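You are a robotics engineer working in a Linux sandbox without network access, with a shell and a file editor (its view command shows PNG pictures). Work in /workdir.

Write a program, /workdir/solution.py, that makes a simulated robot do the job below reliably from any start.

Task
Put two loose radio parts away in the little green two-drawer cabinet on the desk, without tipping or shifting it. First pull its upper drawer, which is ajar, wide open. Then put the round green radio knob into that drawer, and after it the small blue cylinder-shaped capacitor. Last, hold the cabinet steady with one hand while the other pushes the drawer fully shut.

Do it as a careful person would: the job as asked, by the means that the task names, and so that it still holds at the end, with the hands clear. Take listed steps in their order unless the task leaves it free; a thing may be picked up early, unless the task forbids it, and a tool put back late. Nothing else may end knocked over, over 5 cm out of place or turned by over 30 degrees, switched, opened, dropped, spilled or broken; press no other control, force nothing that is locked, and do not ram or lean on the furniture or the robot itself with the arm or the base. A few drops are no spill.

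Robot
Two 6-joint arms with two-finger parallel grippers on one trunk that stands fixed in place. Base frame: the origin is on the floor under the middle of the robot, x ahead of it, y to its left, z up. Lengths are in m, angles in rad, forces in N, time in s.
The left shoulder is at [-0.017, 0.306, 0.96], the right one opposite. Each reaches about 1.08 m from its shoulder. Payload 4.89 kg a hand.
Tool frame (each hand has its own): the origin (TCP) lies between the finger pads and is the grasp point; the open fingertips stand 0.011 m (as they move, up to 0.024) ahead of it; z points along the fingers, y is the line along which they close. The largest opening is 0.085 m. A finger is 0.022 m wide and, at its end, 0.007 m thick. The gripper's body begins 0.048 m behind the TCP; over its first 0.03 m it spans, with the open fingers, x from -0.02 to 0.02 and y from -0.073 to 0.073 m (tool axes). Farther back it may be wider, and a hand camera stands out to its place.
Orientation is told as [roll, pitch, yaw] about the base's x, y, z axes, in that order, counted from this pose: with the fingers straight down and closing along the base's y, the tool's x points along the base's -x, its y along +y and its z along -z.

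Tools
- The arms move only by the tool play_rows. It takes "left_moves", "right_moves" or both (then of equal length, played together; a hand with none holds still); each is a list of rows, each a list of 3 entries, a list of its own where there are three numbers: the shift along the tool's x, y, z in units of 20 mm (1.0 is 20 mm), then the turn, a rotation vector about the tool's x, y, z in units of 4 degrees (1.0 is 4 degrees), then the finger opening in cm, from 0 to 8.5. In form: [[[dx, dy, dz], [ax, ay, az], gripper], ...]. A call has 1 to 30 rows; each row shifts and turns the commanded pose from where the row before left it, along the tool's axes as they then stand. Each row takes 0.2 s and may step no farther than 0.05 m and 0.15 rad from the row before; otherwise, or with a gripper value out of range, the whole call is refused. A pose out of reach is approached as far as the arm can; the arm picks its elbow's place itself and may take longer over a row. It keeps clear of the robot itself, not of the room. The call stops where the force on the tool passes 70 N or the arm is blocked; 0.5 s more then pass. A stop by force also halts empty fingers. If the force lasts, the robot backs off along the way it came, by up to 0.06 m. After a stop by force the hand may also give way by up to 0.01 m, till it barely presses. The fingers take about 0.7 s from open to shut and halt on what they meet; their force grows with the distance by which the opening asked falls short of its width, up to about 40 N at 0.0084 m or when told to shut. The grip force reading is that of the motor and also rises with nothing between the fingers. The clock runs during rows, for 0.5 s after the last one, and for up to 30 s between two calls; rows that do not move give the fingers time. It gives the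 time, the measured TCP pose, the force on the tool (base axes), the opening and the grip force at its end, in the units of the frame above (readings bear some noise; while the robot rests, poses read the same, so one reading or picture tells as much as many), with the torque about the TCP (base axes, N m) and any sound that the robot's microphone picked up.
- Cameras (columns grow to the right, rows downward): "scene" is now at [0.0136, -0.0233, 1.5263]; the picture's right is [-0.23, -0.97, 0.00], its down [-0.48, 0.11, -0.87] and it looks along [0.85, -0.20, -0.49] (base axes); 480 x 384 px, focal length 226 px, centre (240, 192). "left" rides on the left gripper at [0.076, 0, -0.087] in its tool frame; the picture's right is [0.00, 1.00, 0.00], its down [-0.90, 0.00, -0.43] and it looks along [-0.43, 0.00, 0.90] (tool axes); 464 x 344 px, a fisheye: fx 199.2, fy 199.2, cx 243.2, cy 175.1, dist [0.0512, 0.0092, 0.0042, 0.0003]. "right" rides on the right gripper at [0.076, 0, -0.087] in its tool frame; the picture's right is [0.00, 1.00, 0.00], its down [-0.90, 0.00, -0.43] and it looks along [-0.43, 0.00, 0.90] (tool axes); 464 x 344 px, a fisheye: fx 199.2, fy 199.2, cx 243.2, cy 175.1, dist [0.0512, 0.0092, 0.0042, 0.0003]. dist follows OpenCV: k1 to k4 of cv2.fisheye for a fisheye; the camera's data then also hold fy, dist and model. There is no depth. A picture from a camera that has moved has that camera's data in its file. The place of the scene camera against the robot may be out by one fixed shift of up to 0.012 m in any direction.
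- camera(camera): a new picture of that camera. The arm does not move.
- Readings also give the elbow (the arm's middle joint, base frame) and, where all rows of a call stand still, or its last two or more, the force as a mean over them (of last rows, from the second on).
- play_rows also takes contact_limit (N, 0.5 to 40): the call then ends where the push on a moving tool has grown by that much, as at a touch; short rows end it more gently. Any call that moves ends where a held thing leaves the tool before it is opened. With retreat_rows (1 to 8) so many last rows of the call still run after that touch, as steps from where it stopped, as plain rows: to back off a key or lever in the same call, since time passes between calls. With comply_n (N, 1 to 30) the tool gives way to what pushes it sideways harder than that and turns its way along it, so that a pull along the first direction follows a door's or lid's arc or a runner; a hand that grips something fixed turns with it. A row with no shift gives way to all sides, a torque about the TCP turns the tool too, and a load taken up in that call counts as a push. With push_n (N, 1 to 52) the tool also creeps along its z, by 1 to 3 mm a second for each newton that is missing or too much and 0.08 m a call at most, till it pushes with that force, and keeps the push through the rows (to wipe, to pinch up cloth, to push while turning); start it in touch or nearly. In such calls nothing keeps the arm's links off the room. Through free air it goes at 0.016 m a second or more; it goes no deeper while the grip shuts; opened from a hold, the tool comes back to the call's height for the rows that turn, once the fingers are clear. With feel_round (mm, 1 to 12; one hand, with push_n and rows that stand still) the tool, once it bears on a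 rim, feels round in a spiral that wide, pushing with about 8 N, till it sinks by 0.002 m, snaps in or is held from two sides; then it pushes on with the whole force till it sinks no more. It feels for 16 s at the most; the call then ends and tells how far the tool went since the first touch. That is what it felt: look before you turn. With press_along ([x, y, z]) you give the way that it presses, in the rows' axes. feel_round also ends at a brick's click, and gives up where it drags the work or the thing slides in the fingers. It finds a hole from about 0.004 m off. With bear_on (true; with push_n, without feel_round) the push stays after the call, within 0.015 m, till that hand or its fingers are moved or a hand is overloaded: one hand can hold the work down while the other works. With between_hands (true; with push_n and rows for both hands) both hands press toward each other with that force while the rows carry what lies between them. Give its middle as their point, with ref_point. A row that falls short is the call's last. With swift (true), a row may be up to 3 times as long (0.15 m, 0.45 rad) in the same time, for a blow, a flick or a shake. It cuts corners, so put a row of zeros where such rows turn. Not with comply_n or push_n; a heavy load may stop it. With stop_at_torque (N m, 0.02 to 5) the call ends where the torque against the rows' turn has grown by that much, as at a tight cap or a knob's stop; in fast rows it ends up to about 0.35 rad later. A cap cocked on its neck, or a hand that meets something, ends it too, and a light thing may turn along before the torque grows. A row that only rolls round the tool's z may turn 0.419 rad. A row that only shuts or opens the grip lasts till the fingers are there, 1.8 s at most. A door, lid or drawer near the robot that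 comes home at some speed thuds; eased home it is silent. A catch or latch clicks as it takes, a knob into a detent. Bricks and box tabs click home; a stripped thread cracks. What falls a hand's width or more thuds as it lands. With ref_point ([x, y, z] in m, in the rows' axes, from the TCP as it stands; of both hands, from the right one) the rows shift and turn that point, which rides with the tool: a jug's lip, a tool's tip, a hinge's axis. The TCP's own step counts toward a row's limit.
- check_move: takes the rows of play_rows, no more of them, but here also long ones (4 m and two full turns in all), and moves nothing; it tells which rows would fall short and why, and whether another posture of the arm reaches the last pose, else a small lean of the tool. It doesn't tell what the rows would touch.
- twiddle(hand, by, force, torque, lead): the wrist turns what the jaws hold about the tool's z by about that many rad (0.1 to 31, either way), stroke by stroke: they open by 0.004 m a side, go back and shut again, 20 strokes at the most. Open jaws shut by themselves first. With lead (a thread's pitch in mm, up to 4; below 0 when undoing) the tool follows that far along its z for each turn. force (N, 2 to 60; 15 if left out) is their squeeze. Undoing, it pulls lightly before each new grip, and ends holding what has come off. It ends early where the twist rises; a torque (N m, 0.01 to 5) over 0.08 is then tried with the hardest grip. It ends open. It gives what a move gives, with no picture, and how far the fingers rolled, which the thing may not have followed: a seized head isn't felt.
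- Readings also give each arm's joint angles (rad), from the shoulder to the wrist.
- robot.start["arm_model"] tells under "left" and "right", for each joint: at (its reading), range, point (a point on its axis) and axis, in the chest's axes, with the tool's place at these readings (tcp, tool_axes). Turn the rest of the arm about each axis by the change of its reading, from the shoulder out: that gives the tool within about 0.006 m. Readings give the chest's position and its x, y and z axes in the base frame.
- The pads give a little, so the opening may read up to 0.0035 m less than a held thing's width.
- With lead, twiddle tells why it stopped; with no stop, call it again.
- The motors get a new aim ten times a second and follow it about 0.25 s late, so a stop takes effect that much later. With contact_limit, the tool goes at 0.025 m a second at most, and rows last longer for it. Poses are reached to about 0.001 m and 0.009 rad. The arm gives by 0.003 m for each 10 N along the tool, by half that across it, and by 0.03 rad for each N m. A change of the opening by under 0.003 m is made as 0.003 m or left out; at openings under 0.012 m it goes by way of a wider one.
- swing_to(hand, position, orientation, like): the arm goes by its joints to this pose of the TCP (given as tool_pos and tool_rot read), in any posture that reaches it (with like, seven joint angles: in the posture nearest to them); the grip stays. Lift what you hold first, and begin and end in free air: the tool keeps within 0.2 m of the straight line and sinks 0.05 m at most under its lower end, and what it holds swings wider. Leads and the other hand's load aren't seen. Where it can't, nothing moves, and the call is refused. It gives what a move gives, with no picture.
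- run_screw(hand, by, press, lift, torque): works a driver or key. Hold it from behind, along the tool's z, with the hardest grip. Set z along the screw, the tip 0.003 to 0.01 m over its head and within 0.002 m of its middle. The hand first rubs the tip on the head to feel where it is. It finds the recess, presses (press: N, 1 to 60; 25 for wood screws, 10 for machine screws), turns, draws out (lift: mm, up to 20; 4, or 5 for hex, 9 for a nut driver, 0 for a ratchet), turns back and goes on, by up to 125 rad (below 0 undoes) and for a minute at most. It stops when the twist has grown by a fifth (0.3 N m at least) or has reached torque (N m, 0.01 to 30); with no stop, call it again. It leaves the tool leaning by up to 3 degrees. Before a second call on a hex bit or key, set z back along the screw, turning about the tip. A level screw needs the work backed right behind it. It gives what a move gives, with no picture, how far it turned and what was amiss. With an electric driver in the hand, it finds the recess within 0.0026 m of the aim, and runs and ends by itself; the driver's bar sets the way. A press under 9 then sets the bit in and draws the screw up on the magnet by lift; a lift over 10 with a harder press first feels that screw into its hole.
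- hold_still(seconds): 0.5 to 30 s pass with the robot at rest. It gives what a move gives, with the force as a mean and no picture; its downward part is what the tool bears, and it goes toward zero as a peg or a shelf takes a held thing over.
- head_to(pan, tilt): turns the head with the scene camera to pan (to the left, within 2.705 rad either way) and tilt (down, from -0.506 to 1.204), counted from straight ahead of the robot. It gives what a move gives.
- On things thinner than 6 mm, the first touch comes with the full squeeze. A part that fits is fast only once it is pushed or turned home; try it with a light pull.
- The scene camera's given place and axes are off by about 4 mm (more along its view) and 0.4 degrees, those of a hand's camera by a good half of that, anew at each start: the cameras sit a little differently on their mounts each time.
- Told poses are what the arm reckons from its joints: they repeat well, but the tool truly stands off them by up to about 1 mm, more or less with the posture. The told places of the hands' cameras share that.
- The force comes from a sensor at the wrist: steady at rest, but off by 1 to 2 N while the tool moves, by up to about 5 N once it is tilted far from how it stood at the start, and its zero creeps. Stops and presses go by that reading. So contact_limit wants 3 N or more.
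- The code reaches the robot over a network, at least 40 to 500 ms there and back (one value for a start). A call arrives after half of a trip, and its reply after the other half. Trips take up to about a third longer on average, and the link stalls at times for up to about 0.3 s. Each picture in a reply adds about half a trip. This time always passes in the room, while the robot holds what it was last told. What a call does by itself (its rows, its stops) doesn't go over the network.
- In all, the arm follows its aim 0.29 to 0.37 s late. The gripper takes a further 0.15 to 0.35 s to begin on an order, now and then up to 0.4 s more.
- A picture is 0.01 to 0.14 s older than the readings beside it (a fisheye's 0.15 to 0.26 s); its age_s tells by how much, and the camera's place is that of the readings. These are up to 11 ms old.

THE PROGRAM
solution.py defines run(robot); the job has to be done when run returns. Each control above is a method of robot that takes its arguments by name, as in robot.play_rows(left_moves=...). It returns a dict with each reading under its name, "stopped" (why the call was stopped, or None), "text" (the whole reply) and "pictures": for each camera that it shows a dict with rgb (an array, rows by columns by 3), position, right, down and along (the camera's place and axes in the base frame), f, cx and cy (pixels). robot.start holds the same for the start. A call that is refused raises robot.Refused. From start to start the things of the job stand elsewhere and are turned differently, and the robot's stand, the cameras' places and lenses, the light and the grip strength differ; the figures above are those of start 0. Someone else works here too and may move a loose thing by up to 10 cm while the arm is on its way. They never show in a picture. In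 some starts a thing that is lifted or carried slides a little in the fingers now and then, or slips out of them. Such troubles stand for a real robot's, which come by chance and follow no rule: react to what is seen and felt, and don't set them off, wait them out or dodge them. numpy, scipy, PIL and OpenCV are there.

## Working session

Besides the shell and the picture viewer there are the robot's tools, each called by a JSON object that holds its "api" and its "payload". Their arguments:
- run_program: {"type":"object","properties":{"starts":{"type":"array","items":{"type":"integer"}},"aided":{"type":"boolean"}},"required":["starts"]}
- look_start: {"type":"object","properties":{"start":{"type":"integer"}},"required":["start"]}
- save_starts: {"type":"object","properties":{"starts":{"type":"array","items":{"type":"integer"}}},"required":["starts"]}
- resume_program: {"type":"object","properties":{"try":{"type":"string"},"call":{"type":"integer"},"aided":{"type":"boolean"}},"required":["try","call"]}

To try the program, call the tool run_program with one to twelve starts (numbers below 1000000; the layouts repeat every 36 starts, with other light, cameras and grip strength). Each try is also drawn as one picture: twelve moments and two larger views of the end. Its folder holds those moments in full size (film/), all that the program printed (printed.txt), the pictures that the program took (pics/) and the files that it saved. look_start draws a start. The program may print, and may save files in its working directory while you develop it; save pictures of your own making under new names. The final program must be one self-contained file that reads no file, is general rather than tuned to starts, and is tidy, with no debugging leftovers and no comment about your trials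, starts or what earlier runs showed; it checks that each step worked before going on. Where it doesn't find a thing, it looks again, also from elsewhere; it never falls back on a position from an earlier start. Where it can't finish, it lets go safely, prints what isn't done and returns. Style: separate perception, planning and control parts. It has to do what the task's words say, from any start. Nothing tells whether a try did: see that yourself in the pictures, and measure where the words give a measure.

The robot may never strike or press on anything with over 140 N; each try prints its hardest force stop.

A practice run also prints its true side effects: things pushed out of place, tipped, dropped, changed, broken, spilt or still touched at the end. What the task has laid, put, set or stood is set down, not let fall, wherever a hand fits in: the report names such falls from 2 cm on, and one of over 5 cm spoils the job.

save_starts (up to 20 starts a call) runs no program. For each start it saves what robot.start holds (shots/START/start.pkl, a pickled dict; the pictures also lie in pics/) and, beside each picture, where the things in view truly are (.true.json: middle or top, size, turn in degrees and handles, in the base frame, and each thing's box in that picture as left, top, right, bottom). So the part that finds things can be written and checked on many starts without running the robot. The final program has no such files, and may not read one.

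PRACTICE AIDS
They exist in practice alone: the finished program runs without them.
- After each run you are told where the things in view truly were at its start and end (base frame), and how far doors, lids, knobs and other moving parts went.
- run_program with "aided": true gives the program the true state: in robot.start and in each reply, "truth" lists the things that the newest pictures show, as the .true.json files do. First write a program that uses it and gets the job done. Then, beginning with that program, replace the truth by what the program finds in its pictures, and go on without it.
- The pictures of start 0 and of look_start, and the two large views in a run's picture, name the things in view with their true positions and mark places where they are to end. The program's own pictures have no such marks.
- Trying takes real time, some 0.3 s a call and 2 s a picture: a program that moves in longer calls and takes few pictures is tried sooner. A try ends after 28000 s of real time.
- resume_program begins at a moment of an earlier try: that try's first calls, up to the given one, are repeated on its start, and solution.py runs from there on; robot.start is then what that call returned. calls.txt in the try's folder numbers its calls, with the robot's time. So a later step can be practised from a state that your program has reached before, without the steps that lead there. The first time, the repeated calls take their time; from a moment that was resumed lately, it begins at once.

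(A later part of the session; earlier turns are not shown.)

```bash
cd /workdir && sed -n 1,270p src/3_planning.py
```

```text
# ======================================================================================
# Planning
# ======================================================================================

TRAVEL_HEIGHT = CABINET_TOP + 0.035        # hands go from place to place above the cabinet's top
LEAST_MARGIN = 0.4                         # share of the wanted clearances that a plan must keep
NO_BOXES = np.zeros((0, 2, 3))
ANY_YAW = (-np.pi, np.pi)

# A pose to be checked. The whole hand keeps off the solid boxes; its fingers' ends may meet the touched ones.
Check = namedtuple("Check", "pose solid touched", defaults=(NO_BOXES,))
Plan = namedtuple("Plan", "hand motion choice cost margin")


def columns(choice):
    return np.moveaxis(choice, -1, 0)


def lean(pose):
    return np.arccos(np.clip(-pose.axes[..., 2, 2], -1, 1))


def lowest(pose, opening):
    """Height of the hand's lowest point."""
    hand = gripper(opening)
    return (pose.carry(hand.centres)[..., 2] - hand.radii).min(-1)


def way_out(pose, share):
    """A direction between straight up (share 0) and back along the fingers (share 1)."""
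    return unit((1 - share[..., None]) * UP - share[..., None] * pose.axes[..., 2])


def raised(pose, opening, direction=UP):
    """The pose drawn back until the whole hand is at travelling height."""
    rise = np.maximum(DESK_HEIGHT + TRAVEL_HEIGHT - lowest(pose, opening), 0)
    return pose.moved(direction * (rise / direction[..., 2])[..., None])


def between(a, b, share):
    return a.moved((b.point - a.point) * share)


def blindness(pose, points, boxes=NO_BOXES, frame=None):
    """How badly the hand's camera sees the points (0 is well): they may be too far off its gaze, or behind boxes."""
    eye = pose.carry(EYE[None])
    off = np.arccos(np.clip(dot(unit(points - eye), pose.turn(GAZE)[..., None, :]), -1, 1))
    blind = ramp(off, 0.55, 1.1).mean(-1)
    if len(boxes):
        sight = points + (eye - points) * np.linspace(0.1, 0.9, 14)[:, None]
        blind = blind + ramp(box_distance(frame.to_local(sight), boxes).min(-1), 0.02, -0.02) * 3
    return blind


def touch_front(axes, balls, across, height, way, border=0.0):
    """Put these balls (centres about the tool's point, radii) at a place on the drawer's front, in the cabinet's frame.

    They meet the plane x = 0, a border within the front's edges, when going this way (1 or -1) along x.
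    """
    centres, radii = balls
    tips = np.take_along_axis(centres, (centres[..., 2] - radii).argmin(-1)[..., None, None], -2)[..., 0, :]
    point = np.stack([np.zeros_like(across), across, height], -1) - tips * [0, 1, 1]
    over = np.hypot(np.maximum(centres[..., 2] + point[..., 2:] - FRONT_TOP + border, 0),
                    np.maximum(np.abs(centres[..., 1] + point[..., 1:2]) - FRONT_HALF + border, 0))
    ahead = np.where(over < radii, way * centres[..., 0] + np.sqrt(np.abs(radii ** 2 - over ** 2)), -1)
    return point - way * ahead.max(-1)[..., None] * [1, 0, 0]


class Motion:
    """A family of hand paths, one for each choice of a few numbers within bounds.

    path gives the key poses; the first and the last are at travelling height. checks gives the poses
    to be tested for clearance, dislike how much a choice is to be avoided otherwise.
    """

    opening, part, held, over = FULLY_OPEN, None, None, False

    def touching(self):
        """Which of the hand's balls may meet what is touched."""
        return gripper(self.opening).blade


class Carry(Motion):
    """A hand on its way from place to place, with what it holds."""

    def __init__(self, opening, held):
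        self.opening, self.held = opening, held


class Look(Motion):
    """Point the hand's camera at a place.

    Given a spin of the wrist, it looks from straight above. Else it looks at a slant, past the cabinet,
    so that the side of a standing part shows, and from another side than an earlier view.
    """

    bounds = (ANY_YAW, (-0.9, 0.9), (-1.1, 1.1), (0.22, 0.55))

    def __init__(self, target, spin=None, earlier=None):
        self.target, self.spin = target, spin
        self.shunned = unit(target - earlier.origin) if earlier else UP

    def path(self, choice, world):
        yaw, roll, pitch, distance = columns(choice)
        axes = orient(yaw, roll, pitch)
        return [Pose(self.target - distance[..., None] * (axes @ GAZE) - axes @ EYE, axes)]

    def checks(self, path, world):
        return [Check(path[0], world.cabinet.boxes)]

    def dislike(self, choice, path, joints, world):
        slant = np.arccos(np.clip(-path[0].turn(GAZE)[..., 2], -1, 1))
        cost = 3 * np.abs(choice[..., 3] - 0.28)
        cost += 100 * np.maximum(DESK_HEIGHT + TRAVEL_HEIGHT - lowest(path[0], self.opening), 0)
        if self.spin is not None:
            return cost + slant ** 2 + (joints[..., 5] - self.spin) ** 2
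        return (cost + 6 * (slant - 0.45) ** 2 + 0.5 * lean(path[0]) ** 2 + 0.02 * joints[..., 5] ** 2
                + ramp(path[0].turn(GAZE) @ self.shunned, 0.8, 1.0)
                + blindness(path[0], self.target[None], world.cabinet.sheets, world.cabinet))


class Touch(Motion):
    """A motion made with the shut fingers, or with one finger of the open hand, which reaches a little farther."""

    OPENINGS = (0.0, 0.06)

    def __init__(self, opening):
        self.opening = opening

    def touching(self):
        hand = gripper(self.opening)
        return hand.blade & ((hand.side > 0) | (self.opening == 0))

    def tip(self, axes):
        """The lowest spot of those fingers, in the tool's frame, when the tool has these axes."""
        hand, tips, down = gripper(self.opening), self.touching(), -axes[..., 2, :]
        lowest_ball = (down @ hand.centres[tips].T + hand.radii[tips]).argmax(-1)
        return hand.centres[tips][lowest_ball] + hand.radii[tips][lowest_ball, None] * down

    def resting_on(self, place, axes):
        """The pose with that spot at a place."""
        return Pose(place - (axes @ self.tip(axes)[..., None])[..., 0], axes)


class Hold(Touch):
    """Set the fingertips on the cabinet's top, as nearly as can be at a given x."""

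    bounds = (ANY_YAW, (-1.5, 1.5), (-1.55, 1.55), (-0.075, 0.075), (-0.055, 0.055), (0, 0.8))

    def __init__(self, opening, aim):
        super().__init__(opening)
        self.aim = aim

    def path(self, choice, world):
        yaw, roll, pitch, x, y, share = columns(choice)
        touch = world.cabinet.pose(*self.resting_on(np.stack([x, y, np.full_like(x, CABINET_TOP)], -1), orient(yaw, roll, pitch)))
        over = touch.moved(0.006 * UP)
        return [raised(over, self.opening, way_out(over, share)), over, touch]

    def checks(self, path, world):
        above, over, touch = path
        boxes = np.r_[world.cabinet.boxes[1:], world.cabinet.slid(TRAVEL).boxes[1:]]
        return [Check(pose, boxes, world.cabinet.body[:1]) for pose in (touch, between(over, above, 0.4), above)]

    def dislike(self, choice, path, joints, world):
        x, y = columns(choice)[3:5]
        inside = np.minimum(HALF_LENGTH - np.abs(x), HALF_WIDTH - np.abs(y))
        return 0.3 * lean(path[2]) ** 2 + 5 * np.exp(-inside / 0.008) + 2 * np.hypot(x - self.aim, y) + 30 * self.opening


class Pull(Motion):
    """Hook one finger behind the drawer's front and draw it out."""

    opening = 0.045
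    bounds = (ANY_YAW, (-0.9, 0.9), (-1.0, 1.0), (-0.035, 0.035), (0.180, 0.188), (0.003, 0.016), (0, 1))

    def path(self, choice, world):
        yaw, roll, pitch, across, height, play, share = columns(choice)
        axes, hand, cabinet = orient(yaw, roll, pitch), gripper(self.opening), world.cabinet
        finger = hand.blade & (hand.side > 0)
        mirror = np.where(axes[..., :1, 1:2] > 0, [1, -1, 1], 1)
        balls = (hand.centres[finger] * mirror) @ np.swapaxes(axes, -1, -2), hand.radii[finger]
        shut = cabinet.pose(touch_front(axes, balls, across, height, 1) + [FRONT_INNER, 0, 0], axes)
        hook = shut.moved((cabinet.slide - play[..., None]) * cabinet.outward)
        pulled = shut.moved((TRAVEL - 0.003) * cabinet.outward)
        free = pulled.moved(-play[..., None] * cabinet.outward)
        up = way_out(hook, share)
        return [raised(hook, self.opening, up), hook, pulled, free, raised(free, self.opening, up)]

    def checks(self, path, world):
        above, hook, pulled, free, away = path
        ajar, wide = world.cabinet, world.cabinet.slid(TRAVEL - 0.003)
        rest = np.r_[wide.body, wide.walls[:2], wide.handles]
        return [Check(hook, ajar.boxes), Check(between(hook, above, 0.15), ajar.boxes), Check(between(hook, above, 0.3), ajar.boxes),
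                Check(above, ajar.boxes), Check(pulled, rest, wide.front), Check(away, wide.boxes)]

    def dislike(self, choice, path, joints, world):
        yaw, roll, pitch, across, height, _, _ = columns(choice)
        return (np.cos(yaw) ** 2 + roll ** 2 + 0.5 * pitch ** 2 + 8 * np.abs(across) + 1.5 * ((height - 0.180) / 0.008) ** 2
                + blindness(path[0], world.cabinet.landmarks))


class Push(Touch):
    """Push the drawer's front in, to a given slide."""

    bounds = (ANY_YAW, (-1.3, 1.3), (-1.4, 1.4), (-0.054, 0.054), (0.160, 0.187))

    def __init__(self, opening, slide):
        super().__init__(opening)
        self.slide = slide

    def contact(self, choice, border=0.0):
        """The tool's pose, in the cabinet's frame, with the fingers against the shut drawer."""
        yaw, roll, pitch, across, height = columns(choice)
        axes, hand, tips = orient(yaw, roll, pitch), gripper(self.opening), self.touching()
        balls = hand.centres[tips] @ np.swapaxes(axes, -1, -2), hand.radii[tips]
        return Pose(touch_front(axes, balls, across, height, -1, border) + [FRONT_OUTER, 0, 0], axes)

    def path(self, choice, world):
        cabinet = world.cabinet
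        shut = cabinet.pose(*self.contact(choice))
        before, home, free = (shut.moved(out * cabinet.outward) for out in (cabinet.slide + 0.014, self.slide, self.slide + 0.014))
        return [raised(before, self.opening), before, home, free, raised(free, self.opening)]

    def checks(self, path, world):
        above, before, home, free, away = path
        now, then = world.cabinet, world.cabinet.slid(self.slide)
        return [Check(above, now.boxes), Check(before, now.boxes), Check(between(before, above, 0.4), now.boxes),
                Check(home, then.handles, np.r_[then.front, then.body]), Check(home.moved(0.002 * now.outward), then.body),
                Check(away, then.boxes)]

    def dislike(self, choice, path, joints, world):
        back = np.maximum(path[1].axes[..., 2] @ world.cabinet.outward + 0.2, 0)
        across, height = columns(choice)[3:]
        slip = (self.contact(choice, -0.003).point - self.contact(choice, 0.005).point)[..., 0]  # were it to slide off an edge
        return (0.3 * lean(path[1]) ** 2 + 2 * back ** 2 + 1200 * across ** 2 + 1000 * slip + 20 * np.abs(height - 0.172) + 30 * self.opening
                + blindness(path[0], world.cabinet.landmarks))


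class Drag(Touch):
    """Set a fingertip on a part and draw it nearer. The arm is at full stretch, so the path is laid out in its joints."""

    STAGES = (0.25, 0.5, 0.75, 1.0)

    def __init__(self, opening, part, arm, over):
        super().__init__(opening)
        self.part, self.arm, self.over = part, arm, over
        self.heading = np.arctan2(*(part.centre - arm.base)[1::-1])
        self.bounds = ((-1.2, 1.2), (0.0, 1.5), ANY_YAW, (0, 0.006), (0, 1), (-0.15, 0.15), (0, 0.9), (-1.0, 1.0))

    def path(self, choice, world):
        aside, slant, spin, short, lead, *changes = columns(choice)
        axes = Rotation.from_euler("ZYZ", np.stack([self.heading + aside, -slant, spin], -1)).as_matrix() * [-1, 1, -1]
        top, tip = 2 * self.part.centre[2] - self.part.foot, self.tip(axes)
        touch = self.resting_on(self.part.centre * [1, 1, 0] + top * UP - short[..., None] * level(self.heading), axes)
        joints, change = self.arm.inverse(touch, self.over)[0], np.stack(changes, -1) @ np.eye(6)[[0, 2, 3]]

        def pose(stage, rise):
            return self.arm.hoist(joints + stage * change, tip, top + rise)

        rises = (0.016, 0.05, 0.13, TRAVEL_HEIGHT)
        return [*(pose(lead[..., None] * rise / TRAVEL_HEIGHT, rise) for rise in rises[::-1]), touch,
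                *(pose(stage, 0) for stage in self.STAGES), *(pose(1, rise) for rise in rises)]

    def checks(self, path, world):
        return [Check(pose, world.cabinet.boxes) for pose in path]

    def trail(self, path):
        """The places that the part goes through."""
        tips = np.array([pose.carry(self.tip(path[4].axes)[..., None, :])[..., 0, :] for pose in path[4:9]])
```

```bash
cd /workdir && sed -n 270,530p src/3_planning.py; cat src/dev_log.py; cat t_drag.py; cat ed.py; cat lg.sh
```

```text
        tips = np.array([pose.carry(self.tip(path[4].axes)[..., None, :])[..., 0, :] for pose in path[4:9]])
        return self.part.centre + tips[1:] - tips[0]

    def dislike(self, choice, path, joints, world):
        trail = self.trail(path)
        room = np.minimum(box_distance(world.desk.to_local(trail), KEEP_OUT),
                          box_distance(world.cabinet.to_local(trail), world.cabinet.body))
        far = np.linalg.norm(trail[-1] - self.arm.base, axis=-1)
        return (2000 * np.maximum(self.part.bulk + 0.005 - room, 0).sum(0) + 60 * np.maximum(far - 0.88, 0)
                + 40 * np.maximum(0.09 - room[-1], 0) + 1e5 * choice[..., 3] ** 2 + 20 * self.opening + 3 * self.over
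                + blindness(path[2], self.part.centre[None]))


class Grasp(Motion):
    """Take a part between the finger pads, closing across its axis. A wider hand may stand off it and sweep it in."""

    OPENINGS = (0.054, 0.082)

    def __init__(self, part, opening):
        self.part, self.opening = part, opening
        play = opening / 2 - 0.021
        self.bounds = (ANY_YAW, (-0.2, 0.2), (-1.3, 1.3), (-0.008, 0.008), (-play, play), (0, 1), (0.05, 0.22))

    def path(self, choice, world):
        yaw, roll, pitch, aside, off, share, back = columns(choice)
        part, axes, tip = self.part, orient(yaw, roll, pitch), fingertip(self.part.kind.grip_width)
        height = part.foot + (part.kind.tip_height if part.upright else 0.004) + 0.012 * np.abs(roll)
        height = height + tip * np.cos(pitch) + 0.011 * np.abs(np.sin(pitch))
        pads = (tip - 0.011) * axes[..., 2] + aside[..., None] * axes[..., 0] + off[..., None] * axes[..., 1]
        take = Pose((part.centre - pads) * [1, 1, 0] + height[..., None] * UP, axes)
        out = way_out(take, share)
        near, clear = take.moved(0.05 * out), take.moved(back[..., None] * out)
        return [raised(clear, self.opening), clear, near, take]

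    def checks(self, path, world):
        above, clear, near, take = path
        poses = take, between(take, near, 0.5), near, between(near, clear, 0.5), between(clear, above, 0.3), between(clear, above, 0.65), above
        return [Check(pose, world.cabinet.boxes) for pose in poses]

    def dislike(self, choice, path, joints, world):
        roll, pitch, aside, off, share, back = columns(choice)[1:]
        part, take = self.part, path[3]
        askew = 0 if part.upright else 30 * (take.axes[..., 1] @ part.axis) ** 2
        sight = [blindness(pose, part.centre[None], world.cabinet.sheets, world.cabinet) for pose in (path[0], path[2])]
        half = np.abs(off) + part.kind.grip_width / 2  # where the first finger meets the part, and how far under its top
        tip = take.point[..., 2] + np.sign(off) * half * take.axes[..., 2, 1] + fingertip(2 * half) * take.axes[..., 2, 2]
        bite = 2 * part.centre[2] - part.foot - tip + 0.008 * np.abs(np.sin(pitch))
        return (pitch ** 2 + askew + 10 * np.abs(roll) + 200 * np.abs(aside) + 80 * np.abs(off) + 5000 * np.maximum(0.004 - bite, 0)
                + 0.2 * (1 - share) + 0.5 * back + 0.2 * sight[0] + sight[1])

    def held_part(self, take):
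        """The part in the tool's frame, once the fingers have centred it."""
        return Part(self.part.kind, (self.part.centre - take.point) @ take.axes * [1, 0, 1], self.part.axis @ take.axes)


class SetDown(Motion):
    """Lower a held part onto the drawer's floor, or onto the desk near a given place.

    Where room is reserved for another part, it keeps off that room and off the drawer's middle.
    """

    def __init__(self, held, place=None, reserved=None):
        self.held, self.place, self.reserved = held, place, reserved
        self.opening = held.kind.grip_width + 0.010
        area = ((0.095, 0.18), (-0.035, 0.035)) if place is None else ((-0.005, 0.005), (-0.005, 0.005))
        self.bounds = (ANY_YAW, (-0.6, 0.6), (-1.3, 1.3), *area, (0, 1))

    def path(self, choice, world):
        yaw, roll, pitch, x, y, share = columns(choice)
        frame, floor = (world.cabinet, TRAY_FLOOR) if self.place is None else (Frame(*self.place[:2], 0.0), 0.0)
        axes = orient(yaw, roll, pitch)
        centre = axes @ self.held.centre
        under = np.minimum(centre[..., 2] - self.held.depth((axes @ self.held.axis)[..., 2]),
                           lowest(Pose(np.zeros_like(centre), axes), self.held.kind.grip_width))
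        down = frame.pose(np.stack([x - centre[..., 0], y - centre[..., 1], floor - under], -1), axes)
        above = raised(down, self.opening, way_out(down, share))
        return [above, down, above]

    def checks(self, path, world):
        cabinet = world.cabinet
        boxes = np.r_[cabinet.body, cabinet.front, cabinet.walls] if self.place is None else cabinet.boxes
        return [Check(between(path[1], path[0], share), boxes) for share in (0, 0.1, 0.2, 0.35, 0.55, 1)]

    def dislike(self, choice, path, joints, world):
        tilt = np.abs(np.arcsin(np.clip(path[1].turn(self.held.axis)[..., 2], -1, 1)) - (np.pi / 2 if self.held.axis[2] ** 2 > 0.05 else 0))
        cost = 2 * tilt ** 2 + 0.2 * lean(path[1]) ** 2
        if self.place is not None:
            return cost
        cabinet = world.cabinet
        x, y = columns(choice)[3:5]
        cost += 300 * np.maximum(x - (FRONT_INNER + cabinet.slide - 0.018), 0)
        if self.reserved:
            gap = ball_gap((path[1].carry(self.held.centre[None]), [self.held.bulk]), self.reserved)
            cost += 100 * np.maximum(0.01 - gap, 0) + 4 * np.exp(-(np.hypot(x - FRONT_INNER - cabinet.slide / 2, y) / 0.018) ** 2)
        return cost + 0.5 * blindness(path[0], cabinet.landmarks)

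    def room(self, down):
        """The balls that the hand and its part take up at the end."""
        hand = gripper(self.opening)
        return down.carry(np.r_[hand.centres, [self.held.centre]]), np.r_[hand.radii, self.held.bulk]


def arm_travel(a, b):
    """Roughly how far the arm's outer parts go between two sets of joints."""
    return np.linalg.norm((a - b) * [0.8, 0.8, 0.5, 0.3, 0.25, 0.1], axis=-1)


def respace(way, count):
    """Evenly spaced sets of joints along a way."""
    done = np.r_[0, np.cumsum(arm_travel(way[1:], way[:-1]))]
    return np.stack([np.interp(np.linspace(0, done[-1], count), done, joint) for joint in way.T], -1)


def find_way(start, goal, clear, rng):
    """A way through clear sets of joints, or None. Trees of straight legs grow from both ends until they meet."""
    if clear(np.linspace(start, goal, 80)).all():
        return np.array([start, goal])
    trees = [[[start]], [[goal]]]
    for _ in range(8):
        stops = start + rng.uniform(-0.3, 1.3, (240, 6)).clip(0, 1) * (goal - start)
        stops += rng.uniform(0, 1, (240, 1)) ** 2 * (np.r_[0, -0.8, 0.8, 0, 0, 0] + rng.normal(size=(240, 6)) * [0.4, 0.3, 0.4, 0.6, 0.5, 0.8])
        stops, reached = stops[clear(stops)], []
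        for tree in trees:
            ends = np.array([branch[-1] for branch in tree])
            nearest = arm_travel(stops[:, None], ends).argmin(1)
            free = clear(np.linspace(ends[nearest], stops, 30)).all(0)
            reached.append({i: [*tree[nearest[i]], stops[i]] for i in np.flatnonzero(free)})
            tree += reached[-1].values()
        ways = [np.array(branch + reached[1][i][-2::-1]) for i, branch in reached[0].items() if i in reached[1]]
        for way in sorted(ways, key=lambda way: arm_travel(way[1:], way[:-1]).sum())[:5]:
            if clear(respace(way, 200)).all():
                return tighten(respace(way, 90), clear)
    return None


def tighten(way, clear):
    """Pull a way taut and round its corners, as far as it stays clear."""
    for span in np.repeat([12, 6, 3, 1], 8):
        ends = np.arange(1, span + 1)[:, None]
        padded = np.r_[way[0] - (way[1] - way[0]) * ends[::-1], way, way[-1] + (way[-1] - way[-2]) * ends]
        step = (padded[:-2 * span] + padded[2 * span:] - 2 * way) / 4
        blocked = np.r_[0, np.flatnonzero(~clear(way + step)), len(way) - 1]
        freedom = ramp(np.abs(np.arange(len(way))[:, None] - blocked).min(1), 0, 2 * span)
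        way = way + freedom[:, None] * step
    return way


def strain(margins):
    """A cost that rises steeply as a margin (1: as much as wanted) runs out."""
    return 10 * (np.exp(-3 * np.maximum(margins, 0)) - 3 * np.minimum(margins, 0)).sum(-1)


class Planner:
    """Chooses, for a motion, the numbers that keep an arm in reach and clear of everything."""

    def __init__(self, arms, world, rng):
        self.arms, self.world, self.rng = arms, world, rng

    def margins(self, hand, joints, spare, check, motion, other):
        """Each clearance at a pose, as a share of what is wanted. other is the other arm, as balls."""
        arm, world, shape = self.arms[hand], self.world, gripper(motion.opening)
        _, (links, thick) = arm.forward(joints)
        centres, radii, blade = shape.centres, shape.radii, motion.touching()
        if motion.held:
            centres, radii, blade = np.r_[centres, [motion.held.centre]], np.r_[radii, motion.held.bulk], np.r_[blade, True]
        balls, rough = check.pose.carry(centres), (check.pose.carry(shape.rough_centres), shape.rough_radii)
        busy = motion.held or motion.part
        parts = [(part.centre[None], [part.bulk]) for kind, part in world.parts.items() if not busy or kind is not busy.kind]

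        def gap(frame, boxes, points, sizes):
            return (box_distance(frame.to_local(points), boxes) - sizes).min(-1)

        return np.stack([
            np.where(spare > 0, (joints[..., 2] - 0.02) / 0.17, spare / 0.004),
            arm.room(joints),
            gap(world.desk, KEEP_OUT, links, thick) / 0.03,
            gap(world.desk, KEEP_OUT, balls, radii) / 0.015,
            ((links[..., 2] - thick).min(-1) - DESK_HEIGHT) / 0.03,
            ((balls[..., 2] - radii)[..., ~blade].min(-1) - DESK_HEIGHT) / 0.01,
            gap(world.cabinet, np.r_[check.solid, check.touched], links, thick) / 0.012,
            np.minimum(gap(world.cabinet, check.solid, balls, radii),
                       gap(world.cabinet, check.touched, balls[..., ~blade, :], radii[~blade])) / 0.005,
            ball_gap((balls, radii), join_balls(parts)) / 0.005 if parts else np.full_like(spare, 9),
            ball_gap(rough, (links[..., :18, :], thick[:18])) / 0.02,
            ball_gap(join_balls([(links, thick), rough]), other) / 0.03], -1)

    def rate(self, hand, motion, choice, other):
        """The cost and the least margin of a choice, or of many."""
        path = motion.path(choice, self.world)
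        checks = motion.checks(path, self.world)
        postures = [self.arms[hand].inverse(check.pose, motion.over) for check in checks]
        margins = np.min([self.margins(hand, *posture, check, motion, other) for posture, check in zip(postures, checks)], 0)
        return strain(margins) + motion.dislike(choice, path, postures[0][0], self.world), margins.min(-1)

    def plan(self, hand, motion, other):
        """The best plan found; where room is tight the search goes on for longer."""
        plans = []
        for count, rounds in ((800, 14), (2000, 20), (2000, 20)):
            choice, _ = search(lambda trials: self.rate(hand, motion, trials, other)[0], *np.transpose(motion.bounds),
                               self.rng, count, rounds)
            plans.append(Plan(hand, motion, choice, *self.rate(hand, motion, choice, other)))
            best = min(plans, key=lambda plan: plan.cost)
            if not -1.5 < best.margin < 0.8:
                break
        return best

    def swept(self, plan):
        """The room that an arm takes up during a plan, as balls."""
        arm, path = self.arms[plan.hand], plan.motion.path(plan.choice, self.world)
        poses = path + [between(a, b, 0.5) for a, b in zip(path, path[1:])]
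        centres, radii = join_balls([arm.balls(arm.inverse(pose)[0], plan.motion.opening, rough=True) for pose in poses])
        _, kept = np.unique(np.round(np.c_[centres / 0.025, radii / 0.01]), axis=0, return_index=True)
        return centres[kept], radii[kept]

    def plan_any(self, hand, motions, other):
        """The best plan among several motions; later ones are tried only while the earlier ones come out poorly."""
        plans = []
        for motion in motions:
            if all(plan.cost > 4 for plan in plans):
                plans.append(self.plan(hand, motion, other))
        return min(plans, key=lambda plan: plan.cost)

    def plan_pair(self, works, aim):
        """Plans (hold, work): one hand holds the cabinet near x = aim, the other does one of these motions. Or None."""
        nobody, holds, pairs = (np.full((1, 3), 9.0), np.zeros(1)), [Hold(opening, aim) for opening in Touch.OPENINGS], []
        alone = [(self.plan_any(OTHER[hand], holds, nobody), self.plan_any(hand, works, nobody)) for hand in HANDS]
        for plans in sorted(alone, key=lambda plans: sum(plan.cost for plan in plans)):
            for first, second in (plans, plans[::-1]):
                if min(first.margin, second.margin) < LEAST_MARGIN or any(
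                        a.cost + b.cost < first.cost + second.cost + 0.7 for a, b in pairs):
                    continue
                for _ in range(2):
                    first, second = self.plan(second.hand, second.motion, self.swept(first)), first
                if min(first.margin, second.margin) >= LEAST_MARGIN:
                    pairs.append((first, second) if first.motion in holds else (second, first))
        return min(pairs, key=lambda pair: pair[0].cost + pair[1].cost, default=None)

    def route(self, hand, start, goal, motion, other):
        """Poses that lead from one set of joints to another above the cabinet's top, or None."""
        arm, boxes = self.arms[hand], self.world.cabinet.boxes

        def margins(joints):
            pose, _ = arm.forward(joints)
            height = (lowest(pose, motion.opening) - DESK_HEIGHT - CABINET_TOP) / 0.025
            found = self.margins(hand, joints, np.ones_like(height), Check(pose, boxes), motion, other)
            return np.concatenate([found, height[..., None]], -1)

        for ample, slack in ((1.4, 0.1), (0.9, 0.25)):
            wanted = np.minimum(margins(np.array([start, goal])).min(0), ample) - slack
            way = find_way(start, goal, lambda joints: (margins(joints) >= wanted).all(-1), self.rng)
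            if way is not None:
                return [Pose(*pose) for pose in zip(*arm.forward(respace(way, 400))[0])]
        return None


# ---------------- development logging (not part of the final program) ----------------
import pickle as _pk, time as _tm, traceback as _tb
np.set_printoptions(precision=4, suppress=True, linewidth=220)
_L = open("log.txt", "w"); _T = {}; _SHOTS = []; _J = {}; _t0 = _tm.time()
class _Late(BaseException): pass
import threading as _th, os as _os
_LIMIT = 4200
def _kill(): print("WATCHDOG", file=_L, flush=True); _os._exit(3)
_W = _th.Timer(_LIMIT + 300, _kill); _W.daemon = True; _W.start()
def _log(*a):
    if _tm.time() - _t0 > _LIMIT and not _J.get("late"): _J["late"] = 1; raise _Late()
    r = _J["body"].reading if "body" in _J else {}
    print("%6.1f" % r.get("time_s", 0), *a, file=_L, flush=True)
def _truecab():
    t, d = _T.get("card file"), _T.get("upper card file drawer")
    if not t or not d: return None
    h, c = np.array(d["handles"][0]), np.array(t["centre"])
    return Cabinet(c[0], c[1], np.angle(np.exp(1j * np.arctan2(*(h - c)[1::-1])) + np.exp(1j * np.radians(t["yaw"] - 90))), d["now"])
def _cerr(c):
    t = _truecab()
    if t is None: return c.state
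    return "err", np.r_[t.to_local(c.origin)[:2] * 1e3, np.degrees((c.yaw - t.yaw + np.pi) % (2 * np.pi) - np.pi), (c.slide - t.slide) * 1e3].round(1), "true", t.state
def _perr(p):
    t = _T.get("radio knob" if p.kind is KNOB else "capacitor")
    return (p.kind.name, p.centre, "up" if p.upright else p.axis) + (("err", ((p.centre - t["centre"]) * 1e3).round(1), "tilt", t.get("tilt")) if t else ())
class _Robot:
    def __init__(s, r): s.r, s.start, s.Refused = r, r.start, r.Refused; s.upd(r.start)
    def upd(s, x):
        for t in x.get("truth", []): _T[t["name"]] = t
    def camera(s, camera):
        x = s.r.camera(camera=camera); s.upd(x); b = _J["body"]; w = _J.get("world")
        _SHOTS.append(dict(cam=camera, pic=x["pictures"][camera], truth=dict(_T), reading={k: v for k, v in b.reading.items() if k not in ("pictures", "truth")},
                           mount=b.mounts[camera].copy(), cab=w and w.cabinet.state, desk=w and (*w.desk.origin[:2], w.desk.yaw), who=[f.name for f in _tb.extract_stack()[-6:-2]]))
        _log("  picture", len(_SHOTS) - 1, camera); return x
    def head_to(s, **k): return s.r.head_to(**k)
    def play_rows(s, **k):
        x = s.r.play_rows(**k); s.upd(x); h = "left" if "left_moves" in k else "right"
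        _log("     rows", h, len(k[h + "_moves"]), {a: b for a, b in k.items() if "moves" not in a and a != "press_along"}, x[h + "_tool_pos"], "F", x.get(h + "_mean force", x[h + "_force"]),
             "oF", x[OTHER[h] + "_force"], "w", x[h + "_width"], (x["stopped"] or "")[:110], x.get("heard") or "")
        return x
def _wrap(owner, name, show):
    f = getattr(owner, name) if owner else globals()[name]
    def g(*a, **k):
        out = f(*a, **k); show(out, *a, **k); return out
    setattr(owner, name, g) if owner else globals().__setitem__(name, g)
def _enter(owner, name):
    f = getattr(owner, name)
    def g(*a, **k):
        _log(">>", name, *[x.name for x in a[1:] if isinstance(x, Kind)], "(real %.0f)" % (_tm.time() - _t0))
        try: return f(*a, **k)
        except Trouble as e: _log("!!", name, e); raise
    setattr(owner, name, g)
for _n in "sight search_on hold_cabinet measure_cabinet confirm_cabinet find inspect ready_pair pull_drawer push_drawer pick_up set_down set_aside withdraw".split(): _enter(Job, _n)
_wrap(Body, "__init__", lambda o, s, *a: _J.update(body=s))
_wrap(World, "__init__", lambda o, s, *a: (_J.update(world=s), _log("desk", s.desk.origin, s.desk.yaw)))
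_wrap(None, "fit_cabinet", lambda o, v, *a: _log("   fit_cab", len(v), "%.2f" % o[2], *_cerr(o[0]), *([(o[1] * 1e3).round(1)] if len(v) > 2 else [])))
_wrap(None, "fit_part", lambda o, v, *a: _log("   fit_part", len(v), "%.2f" % o[1], *_perr(o[0])))
_wrap(World, "put", lambda o, s, p, t=1: _log("   put %.2f" % t, *_perr(p)))
_wrap(Planner, "plan", lambda p, *a: _log("   plan", p.hand, type(p.motion).__name__, "c%.1f m%.2f" % (p.cost, p.margin), p.choice.round(3)))
_run = run
def run(robot):
    try: _run(_Robot(robot))
    except (Exception, _Late): _log(_tb.format_exc()); print(_tb.format_exc()[-600:])
    finally: _pk.dump(_SHOTS, open("shots.pkl", "wb")); print("pictures", len(_SHOTS), "real %.0f s" % (_tm.time() - _t0))
import t_plan as T,sys,numpy as np,time
S=T.S
from built import *
def worst(p,W,P):
    a=P.arms['right']; h=gripper(p.motion.opening); o=[]
    for i,pose in enumerate(p.motion.path(p.choice,W)):
        B=W.desk.to_local(pose.carry(h.centres)); d=np.array([box_distance(B,KEEP_OUT[k:k+1])-h.radii for k in range(len(KEEP_OUT))])
        k,b=np.unravel_index(d.argmin(),d.shape); o.append((round(d.min()*1e3,1),i,int(k),h.centres[b].round(3)))
    return min(o,key=lambda x:x[0])
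if __name__=='__main__':
  for s in map(int,sys.argv[1:]):
    W,P,rest=T.setup(s); a=P.arms['right']
    for over in (True,):
        for o in Touch.OPENINGS:
            t=time.time(); p=P.plan('right',Drag(o,W.parts[S.KNOB],a,over),rest['left'])
            pa=p.motion.path(p.choice,W); j=a.inverse(pa[4],over)[0]; e=p.motion.trail(pa)[-1]
            print(s,'over' if over else 'norm',p.motion.opening,T.D(p),p.choice.round(3),j.round(2),W.desk.to_local(e)[:2].round(2),'r%.2f'%np.linalg.norm(e-a.base),'%.0fs'%(time.time()-t),worst(p,W,P),flush=True)
def sub(f,a,b):
    import glob
    f=glob.glob(f'/workdir/src/{f}*.py')[0]
    s=open(f).read(); assert s.count(a)==1,(f,a,s.count(a)); open(f,'w').write(s.replace(a,b))
def between(f,a,b,new):
    import glob
    f=glob.glob(f'/workdir/src/{f}*.py')[0]
    s=open(f).read(); assert s.count(a)==1,(f,a,s.count(a)); i=s.index(a); j=s.index(b,i+len(a)) if b else len(s); open(f,'w').write(s[:i]+new+s[j:])
#!/bin/bash
# compact log
grep -v "rows .* {} " runs/$1/log.txt | sed -e 's/true \[[^]]*\]//' -e 's/; the commanded pose now//' -e 's/the force on the tool changed by as much as was asked/TOUCH/' -e "s/{'contact_limit': /cl/" -e 's/ oF \[[^]]*\]//' | cut -c1-170
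```

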